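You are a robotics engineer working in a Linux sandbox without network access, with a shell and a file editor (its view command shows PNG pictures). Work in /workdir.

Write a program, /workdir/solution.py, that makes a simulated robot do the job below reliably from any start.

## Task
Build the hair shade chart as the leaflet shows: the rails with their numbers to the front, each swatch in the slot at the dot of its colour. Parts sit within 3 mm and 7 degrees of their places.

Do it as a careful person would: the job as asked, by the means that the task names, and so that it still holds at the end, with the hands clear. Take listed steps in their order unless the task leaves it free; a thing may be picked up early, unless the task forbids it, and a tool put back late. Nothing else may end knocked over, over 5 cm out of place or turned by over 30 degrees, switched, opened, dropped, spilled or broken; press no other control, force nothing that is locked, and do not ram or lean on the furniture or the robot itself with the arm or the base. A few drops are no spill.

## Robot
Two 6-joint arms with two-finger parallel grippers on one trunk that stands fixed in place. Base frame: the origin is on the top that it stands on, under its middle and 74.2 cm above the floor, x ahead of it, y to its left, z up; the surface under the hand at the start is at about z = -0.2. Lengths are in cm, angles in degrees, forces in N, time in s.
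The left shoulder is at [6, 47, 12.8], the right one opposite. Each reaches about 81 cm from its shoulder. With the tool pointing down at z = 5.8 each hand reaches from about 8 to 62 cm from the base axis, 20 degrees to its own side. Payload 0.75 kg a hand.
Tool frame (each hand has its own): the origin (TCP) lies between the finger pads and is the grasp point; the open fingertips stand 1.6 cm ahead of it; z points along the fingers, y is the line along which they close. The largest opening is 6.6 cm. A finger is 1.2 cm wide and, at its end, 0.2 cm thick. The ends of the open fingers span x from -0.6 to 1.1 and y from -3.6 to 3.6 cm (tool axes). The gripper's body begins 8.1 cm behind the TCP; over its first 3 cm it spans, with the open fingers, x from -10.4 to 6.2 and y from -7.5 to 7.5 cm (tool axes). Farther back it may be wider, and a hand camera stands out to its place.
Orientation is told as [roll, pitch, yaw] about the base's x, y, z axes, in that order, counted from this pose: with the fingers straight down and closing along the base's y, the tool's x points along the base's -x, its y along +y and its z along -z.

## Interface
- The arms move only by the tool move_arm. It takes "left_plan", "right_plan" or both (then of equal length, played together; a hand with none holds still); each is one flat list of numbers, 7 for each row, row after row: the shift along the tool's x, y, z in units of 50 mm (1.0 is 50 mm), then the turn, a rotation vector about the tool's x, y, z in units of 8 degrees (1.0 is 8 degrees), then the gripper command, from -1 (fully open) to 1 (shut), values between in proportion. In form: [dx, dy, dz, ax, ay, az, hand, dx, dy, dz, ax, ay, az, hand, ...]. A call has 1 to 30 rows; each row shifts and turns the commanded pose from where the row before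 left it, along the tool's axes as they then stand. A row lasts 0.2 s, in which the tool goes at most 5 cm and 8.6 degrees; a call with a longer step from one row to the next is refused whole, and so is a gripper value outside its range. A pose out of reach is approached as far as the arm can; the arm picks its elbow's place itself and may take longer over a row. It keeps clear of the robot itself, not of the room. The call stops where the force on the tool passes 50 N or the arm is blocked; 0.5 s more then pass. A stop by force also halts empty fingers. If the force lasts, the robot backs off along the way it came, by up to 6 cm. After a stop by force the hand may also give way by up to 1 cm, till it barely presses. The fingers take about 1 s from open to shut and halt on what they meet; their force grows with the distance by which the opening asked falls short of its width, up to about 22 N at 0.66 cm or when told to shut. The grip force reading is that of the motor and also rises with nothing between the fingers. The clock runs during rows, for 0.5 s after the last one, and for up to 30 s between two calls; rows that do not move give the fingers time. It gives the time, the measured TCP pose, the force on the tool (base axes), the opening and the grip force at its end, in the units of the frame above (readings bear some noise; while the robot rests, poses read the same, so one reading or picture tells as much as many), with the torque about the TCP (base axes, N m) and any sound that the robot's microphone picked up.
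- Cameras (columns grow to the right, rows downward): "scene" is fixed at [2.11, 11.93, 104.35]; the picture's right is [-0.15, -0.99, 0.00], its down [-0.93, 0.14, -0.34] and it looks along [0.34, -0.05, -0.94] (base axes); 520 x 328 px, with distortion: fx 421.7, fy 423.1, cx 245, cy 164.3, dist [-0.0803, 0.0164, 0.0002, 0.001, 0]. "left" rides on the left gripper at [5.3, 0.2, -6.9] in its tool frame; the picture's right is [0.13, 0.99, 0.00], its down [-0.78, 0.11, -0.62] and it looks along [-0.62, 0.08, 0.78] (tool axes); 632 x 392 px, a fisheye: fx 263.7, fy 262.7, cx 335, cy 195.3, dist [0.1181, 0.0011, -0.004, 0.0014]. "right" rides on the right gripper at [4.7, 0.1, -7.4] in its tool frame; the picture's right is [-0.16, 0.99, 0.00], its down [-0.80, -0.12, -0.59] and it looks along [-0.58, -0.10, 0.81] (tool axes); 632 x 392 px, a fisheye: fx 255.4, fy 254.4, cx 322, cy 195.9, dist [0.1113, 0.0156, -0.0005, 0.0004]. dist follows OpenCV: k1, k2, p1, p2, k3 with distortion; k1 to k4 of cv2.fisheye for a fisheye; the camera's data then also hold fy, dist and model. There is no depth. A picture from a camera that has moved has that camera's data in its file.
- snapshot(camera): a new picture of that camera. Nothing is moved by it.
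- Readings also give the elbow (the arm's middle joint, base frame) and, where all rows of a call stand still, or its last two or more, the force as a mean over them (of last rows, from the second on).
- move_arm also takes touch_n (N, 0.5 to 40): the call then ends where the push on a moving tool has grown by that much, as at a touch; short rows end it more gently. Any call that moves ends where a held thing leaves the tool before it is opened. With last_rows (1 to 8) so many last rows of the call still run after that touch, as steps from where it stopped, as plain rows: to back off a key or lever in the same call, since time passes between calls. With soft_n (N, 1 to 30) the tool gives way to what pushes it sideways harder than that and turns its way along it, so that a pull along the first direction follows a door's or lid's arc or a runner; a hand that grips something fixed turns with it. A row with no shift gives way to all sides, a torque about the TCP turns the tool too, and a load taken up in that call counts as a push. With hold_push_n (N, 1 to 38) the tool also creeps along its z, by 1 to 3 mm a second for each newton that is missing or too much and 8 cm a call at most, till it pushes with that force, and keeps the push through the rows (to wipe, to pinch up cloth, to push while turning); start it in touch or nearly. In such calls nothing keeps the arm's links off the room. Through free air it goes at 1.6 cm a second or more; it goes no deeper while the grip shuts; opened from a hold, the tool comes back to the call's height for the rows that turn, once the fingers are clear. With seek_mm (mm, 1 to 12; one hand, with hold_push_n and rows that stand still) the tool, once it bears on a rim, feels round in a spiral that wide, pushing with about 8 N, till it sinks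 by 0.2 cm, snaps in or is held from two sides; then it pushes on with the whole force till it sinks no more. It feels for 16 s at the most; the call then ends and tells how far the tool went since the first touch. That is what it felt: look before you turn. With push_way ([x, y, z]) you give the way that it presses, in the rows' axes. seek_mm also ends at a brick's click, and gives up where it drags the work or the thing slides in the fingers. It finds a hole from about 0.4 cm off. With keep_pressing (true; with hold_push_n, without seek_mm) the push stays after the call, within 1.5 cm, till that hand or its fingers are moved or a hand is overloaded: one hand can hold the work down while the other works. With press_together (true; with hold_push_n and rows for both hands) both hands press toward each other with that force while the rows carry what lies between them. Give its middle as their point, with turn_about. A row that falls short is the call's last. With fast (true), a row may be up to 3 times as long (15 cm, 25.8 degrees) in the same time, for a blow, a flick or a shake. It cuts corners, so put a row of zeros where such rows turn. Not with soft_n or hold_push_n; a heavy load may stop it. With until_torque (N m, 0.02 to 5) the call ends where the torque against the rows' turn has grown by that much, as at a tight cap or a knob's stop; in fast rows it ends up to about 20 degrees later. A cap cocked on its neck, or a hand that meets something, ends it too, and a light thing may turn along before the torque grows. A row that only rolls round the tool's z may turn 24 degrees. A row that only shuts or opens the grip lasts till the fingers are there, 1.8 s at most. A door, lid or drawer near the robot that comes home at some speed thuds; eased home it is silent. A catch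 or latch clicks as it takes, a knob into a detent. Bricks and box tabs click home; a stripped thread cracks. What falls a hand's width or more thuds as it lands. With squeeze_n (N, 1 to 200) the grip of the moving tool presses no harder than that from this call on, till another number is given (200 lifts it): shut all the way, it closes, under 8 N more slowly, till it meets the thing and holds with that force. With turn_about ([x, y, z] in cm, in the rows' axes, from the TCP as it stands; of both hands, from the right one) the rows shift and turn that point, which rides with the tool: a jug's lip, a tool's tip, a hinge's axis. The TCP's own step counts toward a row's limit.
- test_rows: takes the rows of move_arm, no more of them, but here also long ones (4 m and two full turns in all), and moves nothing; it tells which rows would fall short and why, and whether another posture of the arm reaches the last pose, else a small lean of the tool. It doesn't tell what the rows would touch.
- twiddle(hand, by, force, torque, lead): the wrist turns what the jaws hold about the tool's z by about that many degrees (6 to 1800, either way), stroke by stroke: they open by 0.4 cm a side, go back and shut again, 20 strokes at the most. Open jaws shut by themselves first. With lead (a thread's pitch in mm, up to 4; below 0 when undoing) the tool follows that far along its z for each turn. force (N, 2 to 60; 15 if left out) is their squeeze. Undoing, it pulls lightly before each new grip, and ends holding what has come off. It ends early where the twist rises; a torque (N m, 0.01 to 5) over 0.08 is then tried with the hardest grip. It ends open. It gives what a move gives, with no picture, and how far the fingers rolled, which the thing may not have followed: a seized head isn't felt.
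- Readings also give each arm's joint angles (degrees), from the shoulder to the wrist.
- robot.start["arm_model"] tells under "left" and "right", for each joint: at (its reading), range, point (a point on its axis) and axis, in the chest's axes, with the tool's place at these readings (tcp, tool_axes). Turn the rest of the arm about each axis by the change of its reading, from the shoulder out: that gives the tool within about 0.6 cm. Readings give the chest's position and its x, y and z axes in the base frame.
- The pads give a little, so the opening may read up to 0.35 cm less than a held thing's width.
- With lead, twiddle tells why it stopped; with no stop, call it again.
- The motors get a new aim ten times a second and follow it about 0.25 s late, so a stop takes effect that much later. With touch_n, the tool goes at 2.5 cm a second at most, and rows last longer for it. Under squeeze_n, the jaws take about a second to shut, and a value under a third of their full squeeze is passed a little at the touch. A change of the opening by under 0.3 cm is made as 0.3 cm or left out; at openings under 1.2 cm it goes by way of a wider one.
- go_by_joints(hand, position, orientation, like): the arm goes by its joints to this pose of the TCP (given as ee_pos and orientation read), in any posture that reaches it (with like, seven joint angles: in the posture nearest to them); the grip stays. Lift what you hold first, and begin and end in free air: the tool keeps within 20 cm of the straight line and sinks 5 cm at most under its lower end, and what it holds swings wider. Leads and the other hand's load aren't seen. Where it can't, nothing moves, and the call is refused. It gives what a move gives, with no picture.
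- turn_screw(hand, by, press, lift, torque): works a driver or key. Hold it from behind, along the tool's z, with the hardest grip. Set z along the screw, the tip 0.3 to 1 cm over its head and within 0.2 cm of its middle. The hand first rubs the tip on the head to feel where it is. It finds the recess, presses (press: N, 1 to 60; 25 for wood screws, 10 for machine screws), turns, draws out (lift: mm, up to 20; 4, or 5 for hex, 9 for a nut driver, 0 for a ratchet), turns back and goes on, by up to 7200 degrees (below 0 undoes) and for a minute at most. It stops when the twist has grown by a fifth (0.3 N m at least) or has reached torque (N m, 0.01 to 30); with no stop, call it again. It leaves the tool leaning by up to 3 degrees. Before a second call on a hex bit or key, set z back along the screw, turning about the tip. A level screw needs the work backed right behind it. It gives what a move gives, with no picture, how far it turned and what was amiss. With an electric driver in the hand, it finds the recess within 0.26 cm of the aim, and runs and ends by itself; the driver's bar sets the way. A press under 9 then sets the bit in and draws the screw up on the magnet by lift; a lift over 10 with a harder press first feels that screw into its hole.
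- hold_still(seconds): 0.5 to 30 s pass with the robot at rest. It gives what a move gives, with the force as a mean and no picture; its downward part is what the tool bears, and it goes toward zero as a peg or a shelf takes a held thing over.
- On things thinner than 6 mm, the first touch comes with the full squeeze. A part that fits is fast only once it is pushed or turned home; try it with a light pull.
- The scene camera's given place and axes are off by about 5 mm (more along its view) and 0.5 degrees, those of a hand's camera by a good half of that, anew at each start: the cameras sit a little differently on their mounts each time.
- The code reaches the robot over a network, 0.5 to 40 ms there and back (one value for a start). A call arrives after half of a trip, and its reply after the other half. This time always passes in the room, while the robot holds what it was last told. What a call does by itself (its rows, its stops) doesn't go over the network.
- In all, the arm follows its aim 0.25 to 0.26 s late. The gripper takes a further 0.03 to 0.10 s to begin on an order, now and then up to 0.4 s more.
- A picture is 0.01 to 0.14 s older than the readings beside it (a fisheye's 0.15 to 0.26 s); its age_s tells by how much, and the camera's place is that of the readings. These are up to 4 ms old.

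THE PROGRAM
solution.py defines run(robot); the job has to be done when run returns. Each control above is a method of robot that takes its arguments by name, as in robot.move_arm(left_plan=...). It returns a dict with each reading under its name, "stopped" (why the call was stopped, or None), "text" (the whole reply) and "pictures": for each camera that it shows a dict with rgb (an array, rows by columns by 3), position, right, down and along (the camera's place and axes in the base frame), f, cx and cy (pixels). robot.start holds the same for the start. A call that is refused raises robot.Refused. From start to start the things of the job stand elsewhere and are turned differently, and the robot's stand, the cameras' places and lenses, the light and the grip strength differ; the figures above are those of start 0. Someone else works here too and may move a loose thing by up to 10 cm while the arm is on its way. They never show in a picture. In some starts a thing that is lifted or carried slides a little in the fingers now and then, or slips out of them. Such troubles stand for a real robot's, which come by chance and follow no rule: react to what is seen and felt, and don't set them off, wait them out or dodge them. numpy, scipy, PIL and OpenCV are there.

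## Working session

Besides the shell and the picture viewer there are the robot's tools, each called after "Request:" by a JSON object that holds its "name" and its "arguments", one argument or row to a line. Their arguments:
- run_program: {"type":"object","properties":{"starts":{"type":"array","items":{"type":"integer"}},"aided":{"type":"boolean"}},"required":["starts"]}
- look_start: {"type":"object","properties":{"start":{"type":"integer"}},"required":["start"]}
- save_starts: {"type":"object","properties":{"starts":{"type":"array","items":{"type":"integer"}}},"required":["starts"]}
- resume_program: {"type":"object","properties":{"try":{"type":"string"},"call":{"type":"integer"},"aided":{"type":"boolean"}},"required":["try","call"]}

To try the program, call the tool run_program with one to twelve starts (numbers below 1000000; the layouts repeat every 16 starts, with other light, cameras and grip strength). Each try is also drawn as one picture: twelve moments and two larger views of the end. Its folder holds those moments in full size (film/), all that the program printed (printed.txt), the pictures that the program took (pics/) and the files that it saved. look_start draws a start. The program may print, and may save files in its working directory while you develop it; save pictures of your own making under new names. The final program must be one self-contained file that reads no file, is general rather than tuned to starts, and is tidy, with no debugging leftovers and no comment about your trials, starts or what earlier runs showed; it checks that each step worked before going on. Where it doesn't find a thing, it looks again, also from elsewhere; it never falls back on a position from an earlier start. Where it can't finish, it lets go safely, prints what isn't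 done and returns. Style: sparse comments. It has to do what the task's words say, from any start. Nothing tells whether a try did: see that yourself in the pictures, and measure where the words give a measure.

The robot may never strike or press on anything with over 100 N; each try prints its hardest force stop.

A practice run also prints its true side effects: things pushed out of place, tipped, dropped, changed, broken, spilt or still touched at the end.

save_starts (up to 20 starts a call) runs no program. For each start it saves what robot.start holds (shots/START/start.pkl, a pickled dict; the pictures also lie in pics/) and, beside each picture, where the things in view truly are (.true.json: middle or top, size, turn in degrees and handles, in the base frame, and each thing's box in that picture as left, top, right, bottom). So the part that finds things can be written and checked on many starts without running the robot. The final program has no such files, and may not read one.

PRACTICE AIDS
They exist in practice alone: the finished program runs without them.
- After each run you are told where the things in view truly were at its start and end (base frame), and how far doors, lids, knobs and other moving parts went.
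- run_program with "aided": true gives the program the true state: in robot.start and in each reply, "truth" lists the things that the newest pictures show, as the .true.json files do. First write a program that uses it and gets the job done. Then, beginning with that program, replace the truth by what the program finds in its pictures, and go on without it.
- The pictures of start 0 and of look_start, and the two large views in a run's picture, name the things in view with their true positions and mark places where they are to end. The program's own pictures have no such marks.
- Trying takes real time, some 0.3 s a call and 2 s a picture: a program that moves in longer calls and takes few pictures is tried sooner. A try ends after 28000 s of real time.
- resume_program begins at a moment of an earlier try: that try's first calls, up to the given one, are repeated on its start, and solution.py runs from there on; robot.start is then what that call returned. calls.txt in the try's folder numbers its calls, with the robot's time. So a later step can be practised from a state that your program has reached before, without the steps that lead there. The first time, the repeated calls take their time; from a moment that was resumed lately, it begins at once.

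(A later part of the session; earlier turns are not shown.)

View /workdir/tmp/m_scene0.png

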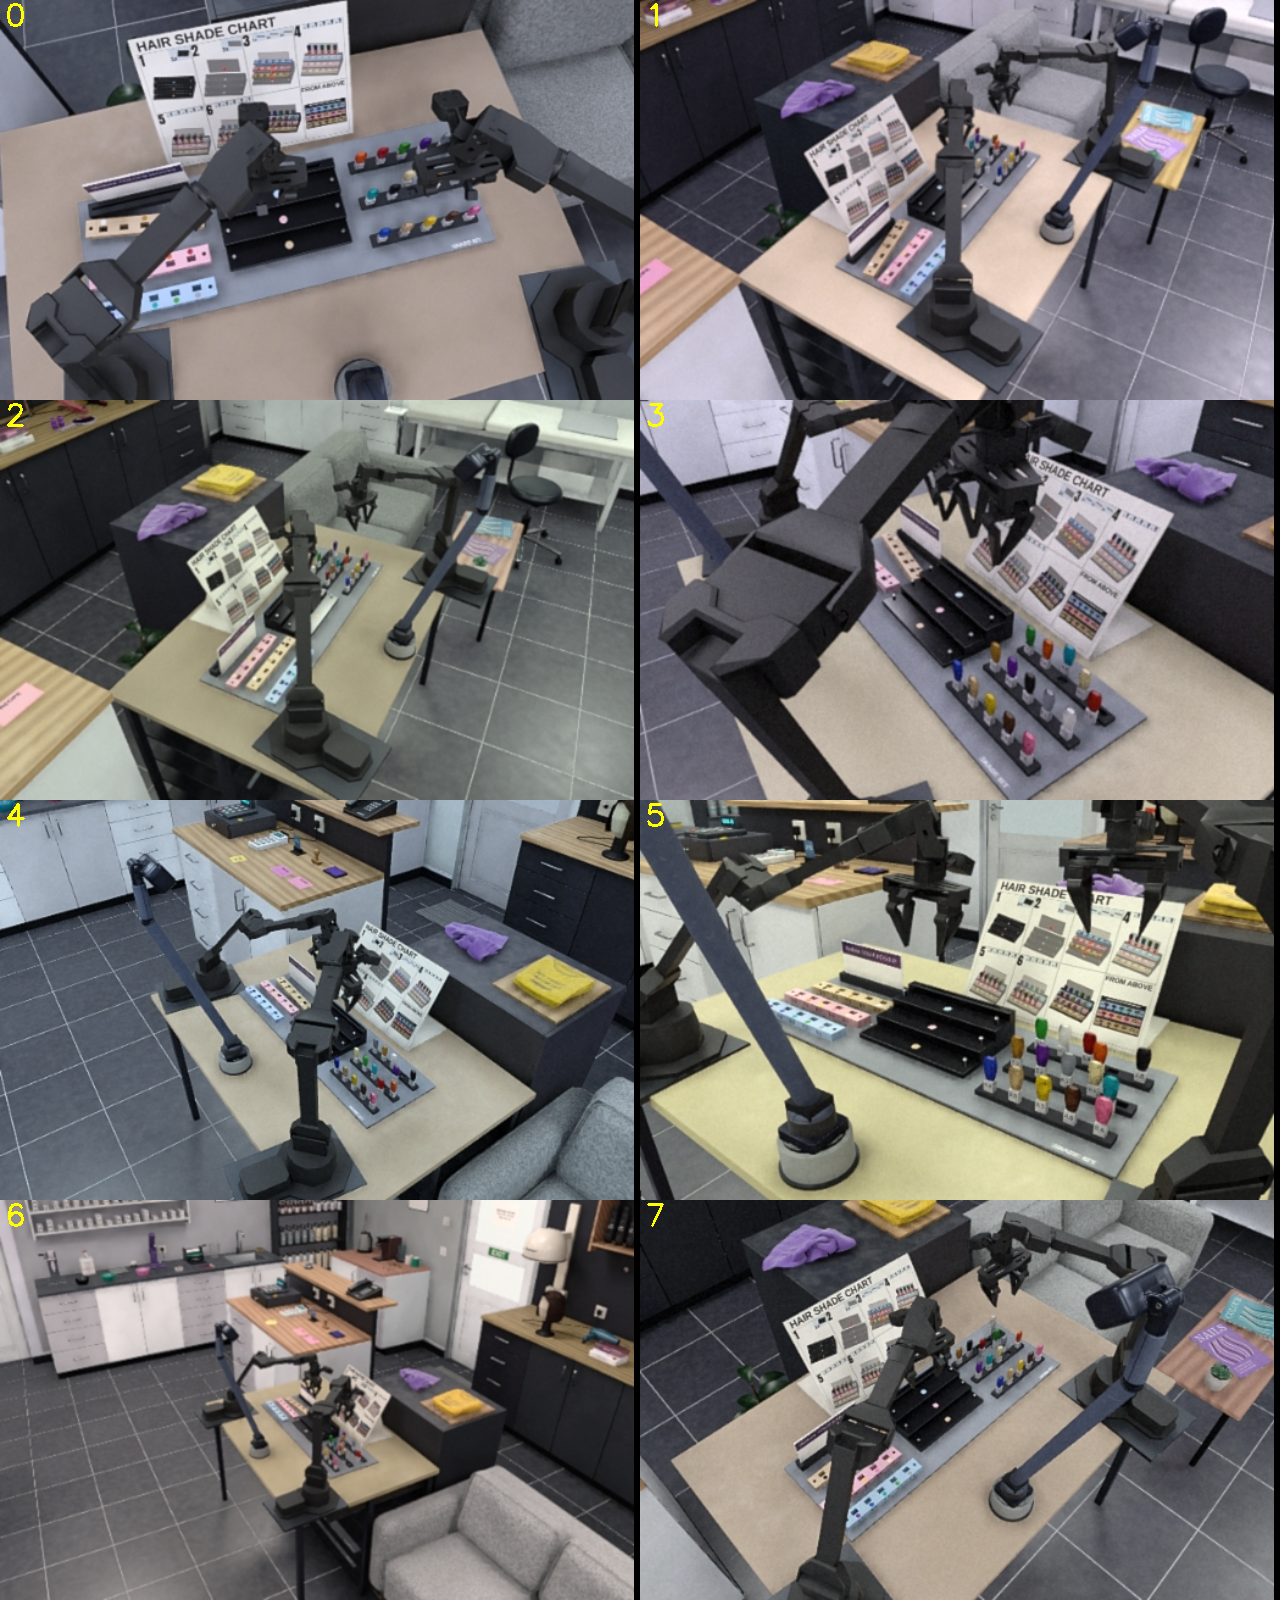

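View /workdir/tmp/m_scene1.png

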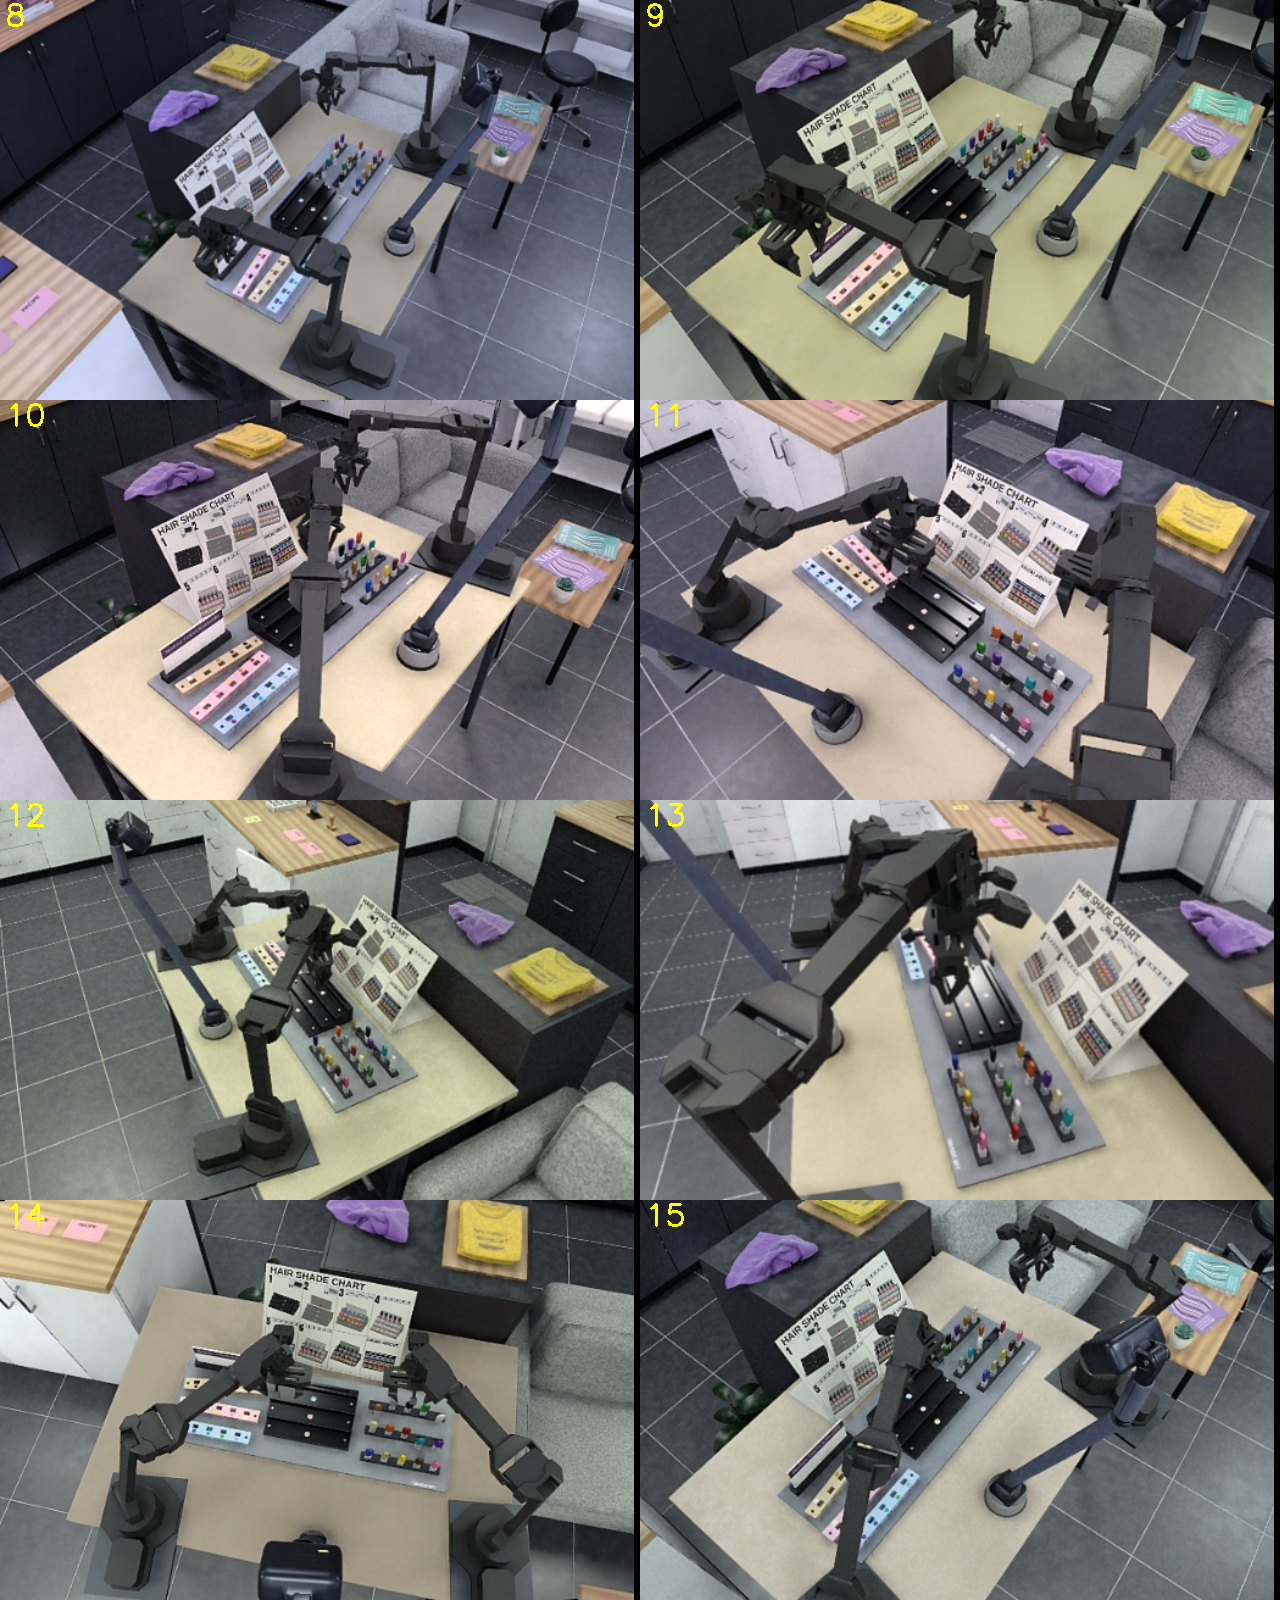

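```bash
cd /workdir && cat > tmp/tr.py <<'E'
import json
for s in range(16):
    seen={}
    for c in ['scene','left','right']:
        for t in json.load(open(f'shots/{s}/pics/000_{c}.true.json'))['things']:
            seen[(t['name'],tuple(t['centre']))]=t
    print('start',s,len(seen))
    for k,t in sorted(seen.items()):
        if t['name']!='hair swatch': print('  ',t['name'],t['centre'],t['size'],t['yaw'],t['tilt'],t['foot_top_z'], {a:b for a,b in t.items() if a not in('name','centre','size','yaw','tilt','foot_top_z','box')})
    sw=[t for t in seen.values() if t['name']=='hair swatch']
    print('   sw',sw[0]['size'],sw[0]['foot_top_z'],' '.join(f"({t['centre'][0]},{t['centre'][1]},{t['yaw']:.0f})" for t in sorted(sw,key=lambda t:t['centre'])))
E
python3 tmp/tr.py
```

```text
start 0 16
   cool shade rail [22.2, 38.4, 1.4] [25.2, 3.8, 1.8] -84.0 0 [0.5, 2.3] {}
   header sign [45.9, 39.4, 5.9] [19.9, 0.5, 10.7] 96.0 0 [0.5, 11.3] {}
   natural shade rail [38.5, 39.6, 1.4] [25.2, 3.8, 1.8] 88.0 0 [0.5, 2.3] {}
   warm shade rail [29.1, 39.0, 1.4] [25.2, 3.8, 1.8] 96.0 0 [0.5, 2.3] {}
   sw [2.5, 1.3, 7.1] [0.5, 7.6] (28.4,-9.0,-84) (28.8,-13.8,-84) (29.3,-18.5,-84) (29.8,-23.3,-84) (30.3,-28.0,-84) (37.3,-13.0,96) (38.2,-22.5,90) (38.7,-27.2,-84) (39.7,-16.6,94) (45.2,-7.4,96) (45.7,-12.1,96) (46.6,-21.6,96)
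start 1 16
   cool shade rail [22.4, 36.6, 0.9] [24.6, 3.7, 1.8] -84.0 0 [0.0, 1.8] {}
   header sign [43.7, 38.6, 5.3] [19.4, 0.5, 10.5] 96.0 0 [0.0, 10.5] {}
   natural shade rail [37.5, 38.1, 0.9] [24.6, 3.7, 1.8] 106.0 0 [0.0, 1.8] {}
   warm shade rail [30.4, 37.5, 0.9] [24.6, 3.7, 1.8] 98.0 0 [0.0, 1.8] {}
   sw [2.4, 1.3, 6.9] [0.0, 6.9] (28.3,-9.8,-84) (28.8,-14.4,-84) (29.2,-19.0,-84) (29.7,-23.7,-84) (30.1,-28.3,-84) (36.6,-9.0,96) (37.5,-18.3,96) (37.9,-22.9,-84) (40.5,-25.5,-110) (45.2,-12.8,96) (46.1,-22.1,-84) (48.6,-25.6,89)
start 2 16
   cool shade rail [22.8, 31.4, 0.9] [25.1, 3.8, 1.8] -83.0 0 [0.0, 1.7] {}
   header sign [42.6, 32.9, 5.3] [19.8, 0.5, 10.7] 96.0 0 [0.0, 10.7] {}
   natural shade rail [30.5, 30.5, 0.9] [25.1, 3.8, 1.8] 96.0 0 [0.0, 1.7] {}
   warm shade rail [36.6, 33.1, 0.9] [25.1, 3.8, 1.8] 97.0 0 [0.0, 1.7] {}
   sw [2.5, 1.3, 7.0] [0.0, 7.0] (30.2,-15.7,-83) (30.8,-20.4,-83) (31.4,-25.1,-83) (32.0,-29.8,-83) (32.6,-34.5,-83) (38.1,-27.9,-90) (38.6,-14.6,97) (39.2,-19.3,-83) (41.0,-33.5,97) (44.8,-14.1,98) (47.2,-33.9,87) (47.5,-18.3,-83)
start 3 16
   cool shade rail [16.4, 22.4, 0.9] [23.9, 3.6, 1.7] -78.0 0 [0.0, 1.7] {}
   header sign [36.7, 26.9, 5.1] [18.9, 0.5, 10.2] 102.0 0 [0.0, 10.2] {}
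   natural shade rail [31.2, 24.8, 0.9] [23.9, 3.6, 1.7] 93.0 0 [0.0, 1.7] {}
   warm shade rail [22.9, 23.8, 0.9] [23.9, 3.6, 1.7] 102.0 0 [0.0, 1.7] {}
   sw [2.4, 1.2, 6.7] [0.0, 6.7] (27.5,-21.5,-78) (28.5,-25.9,-78) (29.4,-30.3,-78) (30.4,-34.7,-78) (31.4,-39.2,-78) (35.3,-19.8,102) (36.3,-24.2,102) (37.3,-28.6,102) (39.2,-37.5,102) (44.1,-22.5,-78) (44.7,-36.0,108) (46.1,-31.3,-79)
start 4 16
   cool shade rail [19.0, 24.2, 1.2] [23.5, 3.5, 1.7] -81.0 0 [0.3, 2.0] {}
   header sign [37.0, 28.7, 5.4] [18.6, 0.5, 10.0] 99.0 0 [0.3, 10.4] {}
   natural shade rail [31.5, 24.8, 1.2] [23.5, 3.5, 1.7] -84.0 0 [0.3, 2.0] {}
   warm shade rail [25.5, 25.3, 1.2] [23.5, 3.5, 1.7] -81.0 0 [0.3, 2.0] {}
   sw [2.3, 1.2, 6.6] [0.3, 6.9] (27.4,-19.6,-81) (28.1,-24.0,-81) (28.8,-28.4,-81) (29.5,-32.8,-81) (30.2,-37.2,-81) (35.2,-18.3,101) (35.3,-33.3,111) (38.0,-35.9,-81) (42.2,-30.7,-75) (43.7,-21.5,99) (44.4,-25.9,101) (45.8,-34.7,99)
start 5 16
   cool shade rail [28.1, 34.2, 1.1] [25.1, 3.8, 1.8] -95.0 0 [0.2, 2.0] {}
   header sign [49.8, 32.1, 5.6] [19.8, 0.5, 10.7] 85.0 0 [0.2, 11.0] {}
   natural shade rail [41.8, 31.1, 1.1] [25.1, 3.8, 1.8] -93.0 0 [0.2, 2.0] {}
   warm shade rail [35.0, 33.5, 1.1] [25.1, 3.8, 1.8] -95.0 0 [0.2, 2.0] {}
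   sw [2.5, 1.3, 7.0] [0.2, 7.3] (23.2,-32.3,-95) (23.7,-27.6,-95) (24.1,-22.8,-95) (24.6,-18.1,-95) (25.0,-13.4,-95) (32.1,-28.4,-101) (33.0,-18.9,-95) (33.4,-14.2,-93) (38.2,-27.2,-103) (40.0,-33.9,-95) (40.9,-24.4,-95) (41.4,-19.7,85)
start 6 16
   cool shade rail [25.6, 31.1, 1.2] [24.1, 3.6, 1.7] -92.0 0 [0.3, 2.0] {}
   header sign [46.6, 30.5, 5.4] [19.0, 0.5, 10.3] 88.0 0 [0.3, 10.6] {}
   natural shade rail [39.1, 29.1, 1.2] [24.1, 3.6, 1.7] -84.0 0 [0.3, 2.0] {}
   warm shade rail [32.3, 30.9, 1.2] [24.1, 3.6, 1.7] -92.0 0 [0.3, 2.0] {}
   sw [2.4, 1.2, 6.8] [0.3, 7.1] (25.3,-32.9,-92) (25.5,-28.3,-92) (25.6,-23.8,-92) (25.7,-19.2,-92) (25.8,-14.6,-92) (31.2,-31.7,-115) (33.6,-28.6,-93) (33.7,-24.0,-92) (38.6,-33.1,114) (39.6,-18.0,107) (42.0,-15.1,-94) (43.8,-27.9,-106)
start 7 16
   cool shade rail [21.4, 23.1, 1.0] [23.6, 3.5, 1.7] -85.0 0 [0.1, 1.8] {}
   header sign [41.9, 24.8, 5.2] [18.7, 0.5, 10.1] 95.0 0 [0.1, 10.2] {}
   natural shade rail [35.5, 23.5, 1.0] [23.6, 3.5, 1.7] -84.0 0 [0.1, 1.8] {}
   warm shade rail [27.5, 24.8, 1.0] [23.6, 3.5, 1.7] -84.0 0 [0.1, 1.8] {}
   sw [2.3, 1.2, 6.6] [0.1, 6.8] (26.5,-21.4,-85) (26.9,-25.9,-85) (27.3,-30.4,-85) (27.6,-34.8,-85) (28.0,-39.3,-85) (34.4,-20.7,-85) (35.2,-29.7,88) (35.9,-38.6,-85) (40.9,-28.1,95) (42.3,-20.1,95) (42.7,-24.6,95) (46.1,-37.6,81)
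start 8 16
   cool shade rail [25.9, 30.5, 0.9] [25.0, 3.8, 1.8] -96.0 0 [0.1, 1.8] {}
   header sign [47.5, 28.2, 5.4] [19.8, 0.5, 10.7] 84.0 0 [0.1, 10.7] {}
   natural shade rail [32.7, 29.8, 0.9] [25.0, 3.8, 1.8] 84.0 0 [0.1, 1.8] {}
   warm shade rail [39.5, 30.0, 0.9] [25.0, 3.8, 1.8] 90.0 0 [0.1, 1.8] {}
   sw [2.5, 1.3, 7.0] [0.1, 7.1] (20.3,-35.7,-96) (20.8,-31.0,-96) (21.3,-26.2,-96) (21.8,-21.5,-96) (22.3,-16.8,-96) (27.0,-30.6,-85) (28.6,-36.6,-96) (28.6,-16.6,-105) (29.6,-27.1,88) (35.9,-27.0,76) (37.0,-37.5,-93) (37.5,-32.7,-96)
start 9 16
   cool shade rail [27.9, 31.4, 1.2] [24.6, 3.7, 1.8] -104.0 0 [0.3, 2.1] {}
   header sign [48.7, 26.1, 5.6] [19.5, 0.5, 10.5] 76.0 0 [0.3, 10.9] {}
   natural shade rail [34.8, 31.0, 1.2] [24.6, 3.7, 1.8] 72.0 0 [0.3, 2.1] {}
   warm shade rail [41.1, 28.1, 1.2] [24.6, 3.7, 1.8] 76.0 0 [0.3, 2.1] {}
   sw [2.4, 1.3, 6.9] [0.3, 7.3] (13.2,-32.4,-104) (14.3,-27.8,-104) (15.5,-23.3,-104) (16.6,-18.8,-104) (17.8,-14.2,-104) (21.2,-34.4,-104) (23.5,-25.3,76) (25.8,-16.3,-104) (29.2,-36.4,-102) (30.4,-31.9,76) (31.5,-27.4,-108) (32.7,-22.9,-102)
start 10 16
   cool shade rail [27.2, 33.4, 0.8] [24.6, 3.7, 1.7] -100.0 0 [-0.1, 1.7] {}
   header sign [48.3, 29.6, 5.2] [19.4, 0.5, 10.5] 80.0 0 [-0.1, 10.4] {}
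   natural shade rail [41.0, 29.2, 0.8] [24.6, 3.7, 1.7] 73.0 0 [-0.1, 1.7] {}
   warm shade rail [34.7, 33.2, 0.8] [24.6, 3.7, 1.7] 83.0 0 [-0.1, 1.7] {}
   sw [2.4, 1.3, 6.9] [-0.1, 6.8] (17.2,-31.2,-100) (18.0,-26.6,-100) (18.8,-22.0,-100) (19.6,-17.4,-100) (20.5,-12.8,-100) (26.1,-28.0,-100) (27.8,-18.9,85) (33.4,-34.1,80) (34.3,-29.5,-100) (35.1,-24.9,74) (35.9,-20.3,-107) (36.7,-15.7,80)
start 11 16
   cool shade rail [29.1, 29.3, 1.6] [24.8, 3.7, 1.8] -99.0 0 [0.8, 2.5] {}
   header sign [50.4, 25.8, 6.1] [19.6, 0.5, 10.6] 81.0 0 [0.8, 11.4] {}
   natural shade rail [36.3, 28.5, 1.6] [24.8, 3.7, 1.8] 78.0 0 [0.8, 2.5] {}
   warm shade rail [42.5, 26.1, 1.6] [24.8, 3.7, 1.8] 72.0 0 [0.8, 2.5] {}
   sw [2.5, 1.3, 7.0] [0.8, 7.7] (19.8,-35.9,-99) (20.5,-31.3,-99) (21.3,-26.6,-99) (22.1,-22.0,-99) (22.9,-17.4,-99) (27.1,-27.6,81) (28.0,-37.3,74) (30.3,-23.4,-99) (33.9,-37.5,77) (37.1,-19.6,88) (37.7,-29.4,-94) (38.5,-24.7,-99)
start 12 16
   cool shade rail [18.6, 24.3, 1.2] [24.2, 3.6, 1.7] -80.0 0 [0.3, 2.0] {}
   header sign [39.4, 27.9, 5.5] [19.2, 0.5, 10.3] 100.0 0 [0.3, 10.6] {}
   natural shade rail [25.2, 25.5, 1.2] [24.2, 3.6, 1.7] 100.0 0 [0.3, 2.0] {}
   warm shade rail [30.9, 27.5, 1.2] [24.2, 3.6, 1.7] 102.0 0 [0.3, 2.0] {}
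   sw [2.4, 1.2, 6.8] [0.3, 7.1] (27.9,-20.8,-80) (28.7,-25.3,-80) (29.4,-29.8,-80) (30.2,-34.4,-80) (31.0,-38.9,-80) (35.9,-19.4,96) (37.5,-28.4,-80) (38.3,-33.0,-80) (41.6,-18.0,85) (43.4,-27.6,-67) (44.7,-22.5,-86) (47.1,-36.1,100)
start 13 16
   cool shade rail [23.4, 30.0, 0.8] [24.2, 3.6, 1.7] -84.0 0 [-0.1, 1.7] {}
   header sign [44.3, 32.2, 5.1] [19.1, 0.5, 10.3] 96.0 0 [-0.1, 10.3] {}
   natural shade rail [37.5, 32.4, 0.8] [24.2, 3.6, 1.7] 89.0 0 [-0.1, 1.7] {}
   warm shade rail [29.8, 32.9, 0.8] [24.2, 3.6, 1.7] 102.0 0 [-0.1, 1.7] {}
   sw [2.4, 1.2, 6.8] [-0.1, 6.7] (29.7,-15.4,-84) (30.2,-20.0,-84) (30.7,-24.6,-84) (31.2,-29.1,-84) (31.7,-33.7,-84) (37.6,-32.9,-85) (37.8,-14.6,-84) (39.3,-28.2,-89) (43.7,-14.5,106) (44.5,-19.9,93) (46.8,-22.8,99) (47.3,-27.4,96)
start 14 16
   cool shade rail [31.0, 32.3, 1.2] [24.2, 3.6, 1.7] -97.0 0 [0.3, 2.0] {}
   header sign [51.9, 29.8, 5.5] [19.1, 0.5, 10.3] 83.0 0 [0.3, 10.6] {}
   natural shade rail [45.4, 30.2, 1.2] [24.2, 3.6, 1.7] -90.0 0 [0.3, 2.0] {}
   warm shade rail [37.7, 30.6, 1.2] [24.2, 3.6, 1.7] -97.0 0 [0.3, 2.0] {}
   sw [2.4, 1.2, 6.8] [0.3, 7.1] (24.9,-31.7,-97) (25.4,-27.2,-97) (25.9,-22.6,-97) (26.5,-18.0,-97) (27.0,-13.5,-97) (30.9,-32.6,-98) (34.0,-23.6,-100) (34.5,-19.0,80) (35.1,-14.4,83) (38.8,-33.3,96) (40.5,-15.4,90) (42.1,-24.5,83)
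start 15 16
   cool shade rail [18.9, 24.6, 1.6] [24.5, 3.7, 1.7] -82.0 0 [0.7, 2.5] {}
   header sign [40.0, 27.7, 6.0] [19.4, 0.5, 10.5] 98.0 0 [0.7, 11.2] {}
   natural shade rail [33.2, 27.0, 1.6] [24.5, 3.7, 1.7] 104.0 0 [0.7, 2.5] {}
   warm shade rail [24.5, 27.1, 1.6] [24.5, 3.7, 1.7] 98.0 0 [0.7, 2.5] {}
   sw [2.4, 1.3, 6.9] [0.7, 7.6] (27.1,-21.2,-82) (27.8,-25.8,-82) (28.5,-30.5,-82) (29.2,-35.1,-82) (29.9,-39.7,-82) (35.9,-38.8,107) (36.6,-29.2,-82) (39.4,-33.1,-70) (44.1,-23.4,98) (44.8,-28.0,98) (45.5,-32.6,-83) (46.2,-37.2,-78)
```

View /workdir/tmp/m_right0.png

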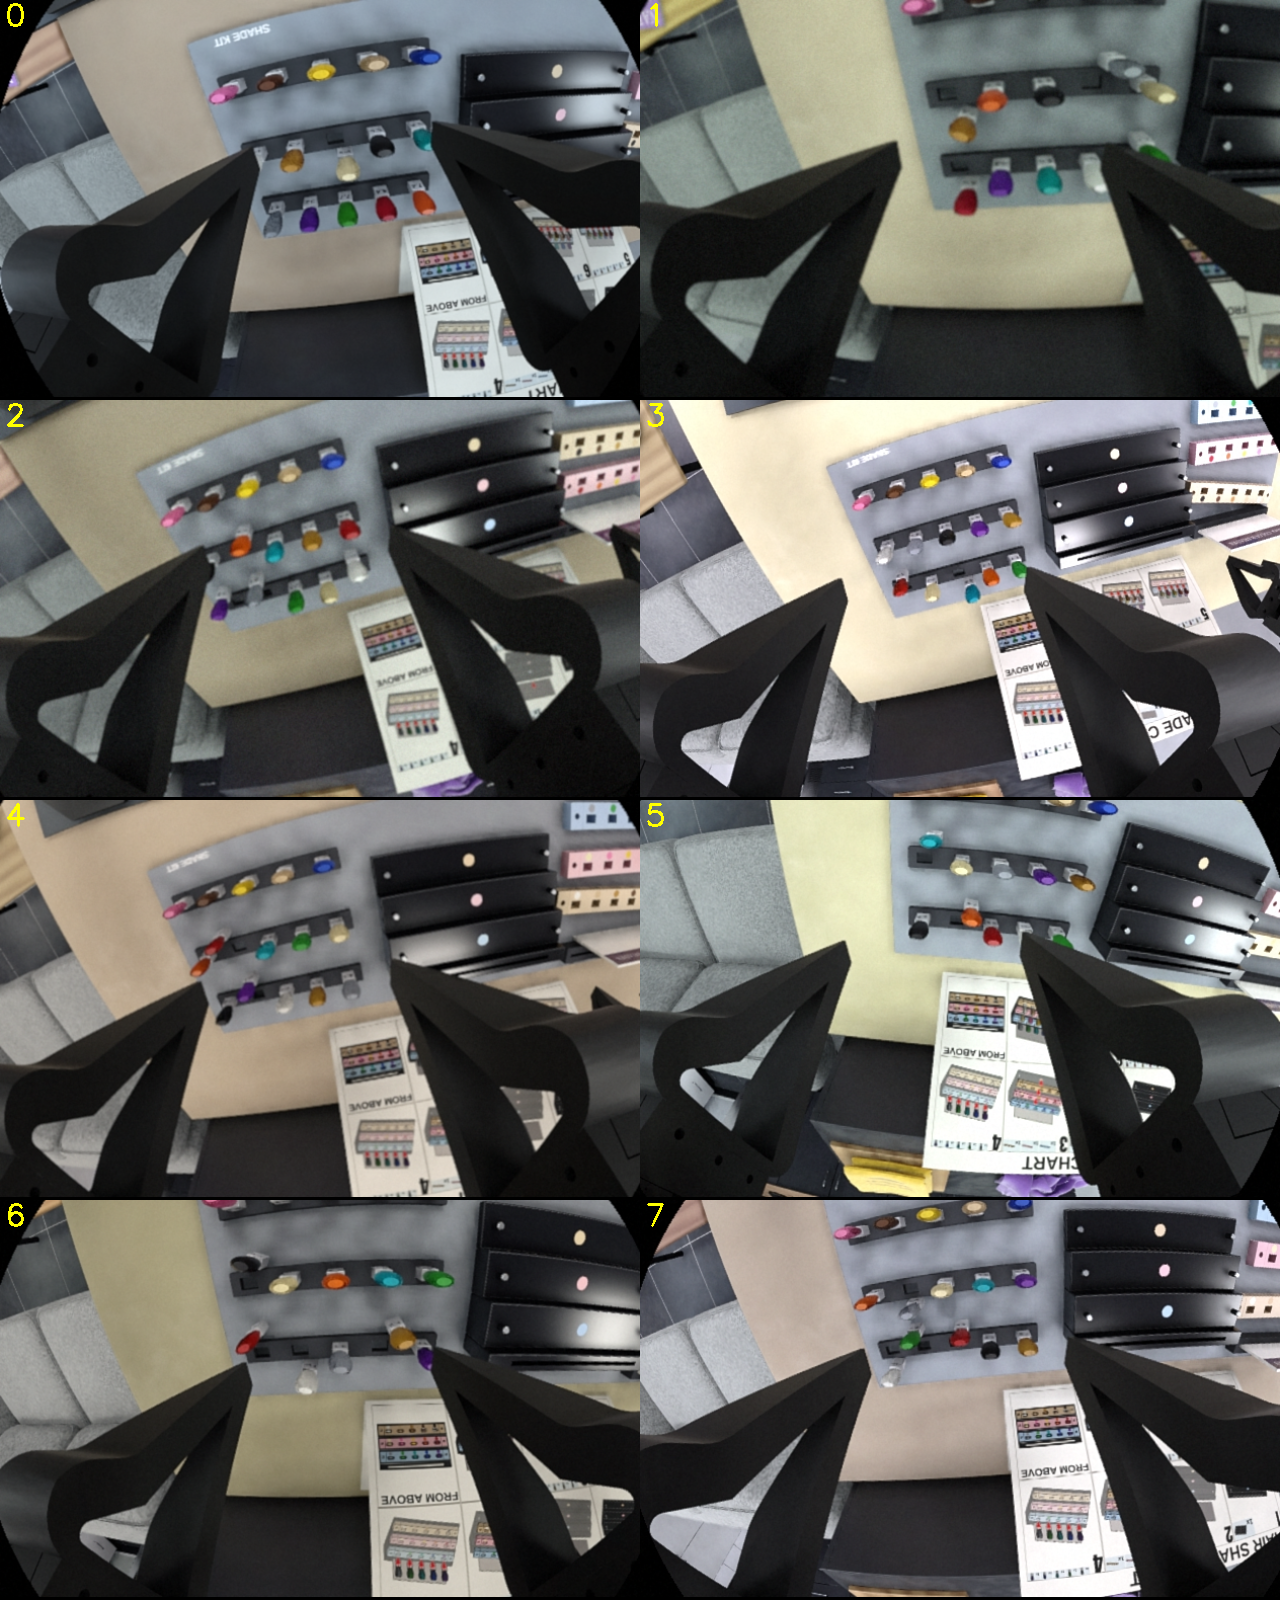

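```bash
cd /workdir && mkdir -p dev && cat > dev/base.py <<'E'
import pickle, time
import numpy as np, cv2
from scipy.spatial.transform import Rotation as Rot
R0=np.diag([-1.,1.,-1.])
def ori(r=0,p=0,y=0): return Rot.from_euler('xyz',[r,p,y],degrees=True).as_matrix()@R0
def rpy(R): return Rot.from_matrix(R@R0).as_euler('xyz',degrees=True)
LOG=[]
class Arm:
    def __init__(s,robot,name):
        s.robot=robot; s.name=name; s.g=-1.; s.take(robot.start); s.cp=s.p.copy(); s.cR=s.R.copy()
    def take(s,r):
        s.last=r; n=s.name
        s.p=np.array(r[n+'_ee_pos']); s.R=ori(*r[n+'_orientation']); s.f=np.array(r[n+'_wrist_force']); s.gap=r[n+'_finger_gap']
    def rows(s,p,R,g,step=3.,rstep=6.,hold=0):
        rv=Rot.from_matrix(s.cR.T@R).as_rotvec(); d=p-s.cp
        n=int(max(1,np.ceil(np.linalg.norm(d)/step),np.ceil(np.degrees(np.linalg.norm(rv))/rstep)))
        out=[];Rc=s.cR
        for i in range(n):
            out.append([*(Rc.T@d/n/5),*(np.degrees(rv)/n/8),g]); Rc=Rc@Rot.from_rotvec(rv/n).as_matrix()
        return out+[[0]*6+[g]]*hold
    def go(s,p=None,R=None,g=None,step=3.,rstep=6.,hold=0,tag='',**kw):
        p=s.cp if p is None else np.array(p,float); R=s.cR if R is None else R; g=s.g if g is None else g
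        rows=s.rows(p,R,g,step,rstep,hold)
        t=time.time()
        for i in range(0,len(rows),30):
            r=s.robot.move_arm(**{s.name+'_plan':[float(v) for q in rows[i:i+30] for v in q]},**kw)
            if r['stopped']: break
        s.cp=p.copy(); s.cR=R; s.g=g; s.take(r)
        print(tag,s.name,'t',r['time_s'],'cmd',np.round(p,2),np.round(rpy(R),1),'err',np.round(s.p-p,2),np.round(np.degrees(Rot.from_matrix(s.R@R.T).as_rotvec()),1),'F',s.f,'gap',s.gap,r[s.name+'_grasp_force'],r['stopped'],list(r['pictures']),'%.1fs'%(time.time()-t))
        return r
def snap(robot,cam,tag=''):
    t=time.time()
    r=robot.snapshot(camera=cam)
    d=dict(r); d['pictures']={k:dict(v) for k,v in r['pictures'].items()}; d['tag']=tag
    LOG.append(d); print('snap',len(LOG)-1,cam,tag,'%.1fs'%(time.time()-t))
    return r
def save(): pickle.dump(LOG,open('log.pkl','wb'))
E
cat > dev/e1.py <<'E'
def run(robot):
    L=Arm(robot,'left'); R=Arm(robot,'right')
    r=L.go(); print(r['text']); print(r.keys())
    L.go()
    R.go([25,-40,28],ori())
    L.go([40,18,25],ori(0,-35,0))
    r=snap(robot,'left'); print(r['text']); print(r.keys())
    snap(robot,'scene')
    for y in (22,12,2,-8):
        L.go([47,y,33],ori(0,-42,0)); snap(robot,'left')
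        L.go([44,y,22],ori(0,-42,0)); snap(robot,'left')
    L.go([32,10,22],ori()); snap(robot,'left')
    L.go([38,10,14],ori()); snap(robot,'left')
    L.go([32,10,22],ori()); 
    L.go([32,38,20],ori()); snap(robot,'left')
    L.go([30,38,8],ori()); snap(robot,'left')
    L.go([22,38,6],ori(0,0,0)); snap(robot,'left')
    L.go([25,38,20],ori()); 
    L.go([20,65,25],ori(0,0,40)); snap(robot,'scene')
    R.go([33,-18,14],ori()); snap(robot,'right')
    R.go([23,-18,10],ori(0,-35,0)); snap(robot,'right')
    R.go([23,-18,20],ori(0,0,0),g=1,hold=5); snap(robot,'right')
    save()
E
cat dev/base.py dev/e1.py > solution.py
```

```text
(no output)
```

Request:
{"name": "run_program", "arguments": {
  "starts": [0],
  "aided": true
}}

```text
start 0: the program ran to its end; ended at 39 s after 42 calls; force stops 1, the hardest at 78 N; side effects: none; picture: runs/003_start0/film.png
truly, at the start (base frame, cm): header sign middle [45.9, 39.4, 5.9], turned 96.0 degrees; natural shade rail middle [38.5, 39.6, 1.4], turned 88.0 degrees; hair swatch middle [37.3, -13.0, 4.1], turned 96.0 degrees; hair swatch middle [29.8, -23.3, 4.1], turned -84.0 degrees; hair swatch middle [38.2, -22.5, 4.1], turned 90.0 degrees; hair swatch middle [28.8, -13.8, 4.1], turned -84.0 degrees; hair swatch middle [38.7, -27.2, 4.1], turned -84.0 degrees; warm shade rail middle [29.1, 39.0, 1.4], turned 96.0 degrees; hair swatch middle [45.7, -12.1, 4.1], turned 96.0 degrees; hair swatch middle [45.2, -7.4, 4.1], turned 96.0 degrees; hair swatch middle [29.3, -18.5, 4.1], turned -84.0 degrees; hair swatch middle [30.3, -28.0, 4.1], turned -84.0 degrees; hair swatch middle [39.7, -16.6, 4.1], turned 94.0 degrees; cool shade rail middle [22.2, 38.4, 1.4], turned -84.0 degrees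; hair swatch middle [46.6, -21.6, 4.1], turned 96.0 degrees; hair swatch middle [28.4, -9.0, 4.1], turned -84.0 degrees
truly, at the end (base frame, cm): header sign middle [45.9, 39.4, 5.9], turned 96.0 degrees; natural shade rail middle [38.5, 39.6, 1.4], turned 88.0 degrees; hair swatch middle [37.3, -13.0, 4.1], turned 96.0 degrees; hair swatch middle [29.8, -23.3, 4.1], turned -84.0 degrees; hair swatch middle [38.2, -22.5, 4.1], turned 90.0 degrees; hair swatch middle [28.8, -13.8, 4.1], turned -84.0 degrees; hair swatch middle [38.7, -27.2, 4.1], turned -84.0 degrees; warm shade rail middle [24.8, 39.0, 1.4], turned 99.0 degrees; hair swatch middle [45.7, -12.1, 4.1], turned 96.0 degrees; hair swatch middle [45.2, -7.4, 4.1], turned 96.0 degrees; hair swatch middle [29.3, -18.5, 4.1], turned -84.0 degrees; hair swatch middle [30.3, -28.1, 4.1], turned -84.0 degrees; hair swatch middle [39.7, -16.6, 4.1], turned 94.0 degrees; cool shade rail middle [20.8, 38.3, 1.4], turned -80.0 degrees; hair swatch middle [46.6, -21.6, 4.1], turned 96.0 degrees; hair swatch middle [28.4, -9.0, 4.1], turned -84.0 degrees
t t 11.3 cmd [44. 12. 22.] [  0. -42.   0.] err [ 0.11 -0.27 -0.48] [0.6 0.6 0.3] F [ 2.6 -4.2  1.2] gap 6.59 0.0 None [] 1.1s
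snap 5 left  1.0s
 left t 12.9 cmd [47.  2. 33.] [  0. -42.   0.] err [-0.62  2.21 -1.98] [-0.   0.1  0.2] F [-2.1  3.6 -1.9] gap 6.59 0.1 None [] 1.3s
snap 6 left  0.8s
 left t 14.4 cmd [44.  2. 22.] [  0. -42.   0.] err [-0.47  1.96 -3.18] [0.9 0.7 0.3] F [ 2.  -5.5  0.6] gap 6.59 0.0 None [] 1.2s
snap 7 left  0.8s
 left t 15.9 cmd [47. -8. 33.] [  0. -42.   0.] err [-2.12  7.35 -8.16] [0.4 0.1 0.4] F [-1.6  2.1  0.4] gap 6.59 0.0 None [] 1.2s
snap 8 left  0.8s
 left t 17.4 cmd [44. -8. 22.] [  0. -42.   0.] err [-2.26  7.32 -9.19] [1.2 0.6 0.4] F [ 2.1 -5.3  0.2] gap 6.59 0.0 None [] 1.2s
snap 9 left  1.2s
 left t 19.6 cmd [32. 10. 22.] [0. 0. 0.] err [-2.01  6.87 -8.06] [ 0.  -0.4  0. ] F [ 1.5 -2.5  0.9] gap 6.59 0.1 None [] 1.6s
snap 10 left  0.8s
 left t 21.0 cmd [38. 10. 14.] [0. 0. 0.] err [-2.93  7.4  -7.45] [ 0.2  0.5 -0.1] F [-10.6   7.    8.4] gap 6.59 0.0 None [] 1.3s
snap 11 left  0.8s
 left t 22.4 cmd [32. 10. 22.] [0. 0. 0.] err [-2.02  7.17 -8.23] [ 0.   0.2 -0.2] F [ 2.3 -1.3  0.2] gap 6.59 0.0 None [] 2.1s
 left t 24.9 cmd [32. 38. 20.] [0. 0. 0.] err [-2.26  7.11 -8.02] [-0.9  0.1 -0.1] F [ 2.7 -0.4  1.3] gap 6.59 0.1 None [] 1.9s
snap 12 left  1.0s
 left t 26.6 cmd [30. 38.  8.] [0. 0. 0.] err [-1.48  7.13 -4.01] [-1.  -0.9 -0.9] F [-0.8  1.4  3.9] gap 6.59 0.0 stopped in row 5 (left hand): the force on the tool passed its limit at 78 N (the readings are from after the stop); the commanded pose is now the measured one [] 2.5s
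snap 13 left  0.8s
 left t 27.8 cmd [22. 38.  6.] [0. 0. 0.] err [ 2.98  6.95 -1.89] [-1.6 -9.3 -0.3] F [20.4  0.3 36.2] gap 6.59 0.1 None [] 3.4s
snap 14 left  0.9s
 left t 29.4 cmd [25. 38. 20.] [0. 0. 0.] err [-2.01  7.65 -4.84] [-1.4 -0.3 -0.4] F [-0.4  0.1 -1.8] gap 6.59 0.0 None [] 2.7s
 left t 31.9 cmd [20. 65. 25.] [ 0.  0. 40.] err [-1.73  7.01 -5.39] [-2.  -1.3 -0.7] F [-2.1 -1.8 -1.5] gap 6.59 0.1 None [] 1.9s
snap 15 scene  0.6s
 right t 34.5 cmd [ 33. -18.  14.] [0. 0. 0.] err [ 0.05 -0.31  0.26] [ 0.2  0.3 -0.1] F [-0.5 -2.2 -0.8] gap 6.59 0.0 None [] 1.8s
snap 16 right  0.8s
 right t 36.3 cmd [ 23. -18.  10.] [  0. -35.   0.] err [0.5  0.38 0.08] [ 0.   0.3 -0.1] F [0.5 1.7 0.2] gap 6.59 0.0 None [] 1.4s
snap 17 right  0.9s
 right t 39.1 cmd [ 23. -18.  20.] [0. 0. 0.] err [-0.12  0.01  0.13] [ 0.3 -0.3  0. ] F [-0.5 -1.3 -0.6] gap 0.0 16.4 None [] 1.9s
snap 18 right  1.0s
```

```bash
cd /workdir && ls runs/003_start0 runs/003_start0/pics | head -60; head -c 6000 runs/003_start0/printed.txt; cat > tmp/v.py <<'E'
import pickle,sys,cv2,numpy as np
L=pickle.load(open(sys.argv[1]+'/log.pkl','rb'))
sc=float(sys.argv[2]); nc=int(sys.argv[3]); ids=[int(a) for a in sys.argv[4:]]
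ims=[]
for i in ids:
    for k,p in L[i]['pictures'].items():
        im=p['rgb'][:,:,::-1]
        if k!='scene': im=im[::-1,::-1]
        im=cv2.resize(im,(int(632*sc),int(392*sc)),interpolation=cv2.INTER_CUBIC)
        cv2.putText(im,f"{i} {L[i].get('tag','')}",(5,20),0,.6,(0,255,255),2); ims.append(im)
while len(ims)%nc: ims.append(ims[0]*0)
cv2.imwrite('tmp/v.png',np.vstack([np.hstack(ims[i:i+nc]) for i in range(0,len(ims),nc)]))
E
python3 tmp/v.py runs/003_start0 1 2 0 2 3 4 5 6 7 8
```

```text
runs/003_start0:
calls.txt
film
film.png
log.pkl
pics
printed.txt
solution.py

runs/003_start0/pics:
000_left.json
000_left.png
000_right.json
000_right.png
000_scene.json
000_scene.png
006_left.json
006_left.png
007_scene.json
007_scene.png
009_left.json
009_left.png
011_left.json
011_left.png
013_left.json
013_left.png
016_left.json
016_left.png
018_left.json
018_left.png
020_left.json
020_left.png
022_left.json
022_left.png
025_left.json
025_left.png
027_left.json
027_left.png
029_left.json
029_left.png
033_left.json
033_left.png
035_left.json
035_left.png
037_left.json
037_left.png
041_scene.json
041_scene.png
043_right.json
043_right.png
045_right.json
045_right.png
048_right.json
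048_right.png
 left t 0.7 cmd [32.4  14.01 23.33] [ 1.   0.9 -0.3] err [ 0.01 -0.01  0.  ] [0. 0. 0.] F [ 0.  -0.6  0.5] gap 6.59 0.1 None [] 0.6s
time_s: 0.7
left_ee_pos: [32.41, 14.0, 23.33]
left_orientation: [1.0, 0.9, -0.3]
left_wrist_force: [0.0, -0.6, 0.5]
left_mean force: [0.69, -0.47, 0.47]
left_ft_torque: [0.01, 0.02, 0.01]
left_finger_gap: 6.59
left_grasp_force: 0.1
left_joint angles: [51.4, 13.7, 0.0, 71.1, 0.0, 96.6, 51.0]
left_elbow: [13.99, 36.92, 40.59]
right_ee_pos: [30.45, -17.89, 23.51]
right_orientation: [-0.9, 0.7, 0.4]
right_wrist_force: [-0.6, -1.5, -1.2]
right_mean force: [-0.19, -0.65, -0.28]
right_ft_torque: [0.02, -0.08, 0.02]
right_finger_gap: 6.59
right_grasp_force: 0.0
right_joint angles: [50.0, 4.8, 0.0, 82.8, 0.0, 93.6, 49.5]
right_elbow: [11.4, -40.5, 42.2]
left joints allow a turn about the tool's z of: [220.0, -120.0]
chest position: [0.01, 0.01, 12.81]
chest axes: [[1.0, 0.0, 0.0], [0.0, 1.0, 0.0], [0.0, 0.0, 1.0]]
dict_keys(['stopped', 'text', 'time_s', 'left_ee_pos', 'left_orientation', 'left_wrist_force', 'left_mean force', 'left_ft_torque', 'left_finger_gap', 'left_grasp_force', 'left_joint angles', 'left_elbow', 'right_ee_pos', 'right_orientation', 'right_wrist_force', 'right_mean force', 'right_ft_torque', 'right_finger_gap', 'right_grasp_force', 'right_joint angles', 'right_elbow', "left joints allow a turn about the tool's z of", 'chest position', 'chest axes', 'truth', 'pictures'])
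 left t 1.5 cmd [32.4  14.01 23.33] [ 1.   0.9 -0.3] err [ 0.01 -0.01  0.  ] [0. 0. 0.] F [ 0.9 -1.2  0.2] gap 6.59 0.0 None [] 0.5s
 right t 3.6 cmd [ 25. -40.  28.] [0. 0. 0.] err [ 0.09  0.12 -0.01] [ 0.7 -0.1 -0.3] F [1.1 0.5 0.7] gap 6.59 0.1 None [] 1.7s
 left t 5.3 cmd [40. 18. 25.] [  0. -35.   0.] err [ 0.1  -0.2  -0.29] [ 0.3  0.6 -0.1] F [ 3.  -2.1  1.7] gap 6.59 0.1 None [] 1.3s
snap 0 left  1.4s
taken
dict_keys(['stopped', 'text', 'taken', 'truth', 'pictures'])
snap 1 scene  0.5s
 left t 6.8 cmd [47. 22. 33.] [  0. -42.   0.] err [-0.39  0.1  -0.18] [-0.2  0.3  0.2] F [-3.9  2.4 -1.6] gap 6.59 0.0 None [] 1.0s
snap 2 left  0.8s
 left t 8.2 cmd [44. 22. 22.] [  0. -42.   0.] err [ 0.01 -0.11 -0.28] [0.1 0.6 0.4] F [ 2.3 -2.   0.7] gap 6.59 0.1 None [] 1.1s
snap 3 left  0.8s
 left t 9.9 cmd [47. 12. 33.] [  0. -42.   0.] err [-0.14  0.15 -0.07] [-0.   0.1  0.4] F [-2.1  4.  -2.9] gap 6.59 0.0 None [] 1.3s
snap 4 left  0.9s
 left t 11.3 cmd [44. 12. 22.] [  0. -42.   0.] err [ 0.11 -0.27 -0.48] [0.6 0.6 0.3] F [ 2.6 -4.2  1.2] gap 6.59 0.0 None [] 1.1s
snap 5 left  1.0s
 left t 12.9 cmd [47.  2. 33.] [  0. -42.   0.] err [-0.62  2.21 -1.98] [-0.   0.1  0.2] F [-2.1  3.6 -1.9] gap 6.59 0.1 None [] 1.3s
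snap 6 left  0.8s
 left t 14.4 cmd [44.  2. 22.] [  0. -42.   0.] err [-0.47  1.96 -3.18] [0.9 0.7 0.3] F [ 2.  -5.5  0.6] gap 6.59 0.0 None [] 1.2s
snap 7 left  0.8s
 left t 15.9 cmd [47. -8. 33.] [  0. -42.   0.] err [-2.12  7.35 -8.16] [0.4 0.1 0.4] F [-1.6  2.1  0.4] gap 6.59 0.0 None [] 1.2s
snap 8 left  0.8s
 left t 17.4 cmd [44. -8. 22.] [  0. -42.   0.] err [-2.26  7.32 -9.19] [1.2 0.6 0.4] F [ 2.1 -5.3  0.2] gap 6.59 0.0 None [] 1.2s
snap 9 left  1.2s
 left t 19.6 cmd [32. 10. 22.] [0. 0. 0.] err [-2.01  6.87 -8.06] [ 0.  -0.4  0. ] F [ 1.5 -2.5  0.9] gap 6.59 0.1 None [] 1.6s
snap 10 left  0.8s
 left t 21.0 cmd [38. 10. 14.] [0. 0. 0.] err [-2.93  7.4  -7.45] [ 0.2  0.5 -0.1] F [-10.6   7.    8.4] gap 6.59 0.0 None [] 1.3s
snap 11 left  0.8s
 left t 22.4 cmd [32. 10. 22.] [0. 0. 0.] err [-2.02  7.17 -8.23] [ 0.   0.2 -0.2] F [ 2.3 -1.3  0.2] gap 6.59 0.0 None [] 2.1s
 left t 24.9 cmd [32. 38. 20.] [0. 0. 0.] err [-2.26  7.11 -8.02] [-0.9  0.1 -0.1] F [ 2.7 -0.4  1.3] gap 6.59 0.1 None [] 1.9s
snap 12 left  1.0s
 left t 26.6 cmd [30. 38.  8.] [0. 0. 0.] err [-1.48  7.13 -4.01] [-1.  -0.9 -0.9] F [-0.8  1.4  3.9] gap 6.59 0.0 stopped in row 5 (left hand): the force on the tool passed its limit at 78 N (the readings are from after the stop); the commanded pose is now the measured one [] 2.5s
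snap 13 left  0.8s
 left t 27.8 cmd [22. 38.  6.] [0. 0. 0.] err [ 2.98  6.95 -1.89] [-1.6 -9.3 -0.3] F [20.4  0.3 36.2] gap 6.59 0.1 None [] 3.4s
snap 14 left  0.9s
 left t 29.4 cmd [25. 38. 20.] [0. 0. 0.] err [-2.01  7.65 -4.84] [-1.4 -0.3 -0.4] F [-0.4  0.1 -1.8] gap 6.59 0.0 None [] 2.7s
 left t 31.9 cmd [20. 65. 25.] [ 0.  0. 40.] err [-1.73  7.01 -5.39] [-2.  -1.3 -0.7] F [-2.1 -1.8 -1.5] gap 6.59 0.1 None [] 1.9s
snap 15 scene  0.6s
 right t 34.5 cmd [ 33. -18.  14.] [0. 0. 0.] err [ 0.05 -0.31  0.26] [ 0.2  0.3 -0.1] F [-0.5 -2.2 -0.8] gap 6.59 0.0 None [] 1.8s
snap 16 right  0.8s
 right t 36.3 cmd [ 23. -18.  10.] [  0. -35.   0.] err [0.5  0.38 0.08] [ 0.   0.3 -0.1] F [0.5 1.7 0.2] gap 6.59 0.0 None [] 1.4s
snap 17 right  0.9s
 right t 39.1 cmd [ 23. -18.  20.] [0. 0. 0.] err [-0.12  0.01  0.13] [ 0.3 -0.3  0. ] F [-0.5 -1.3 -0.6] gap 0.0 16.4 None [] 1.9s
snap 18 right  1.0s
```

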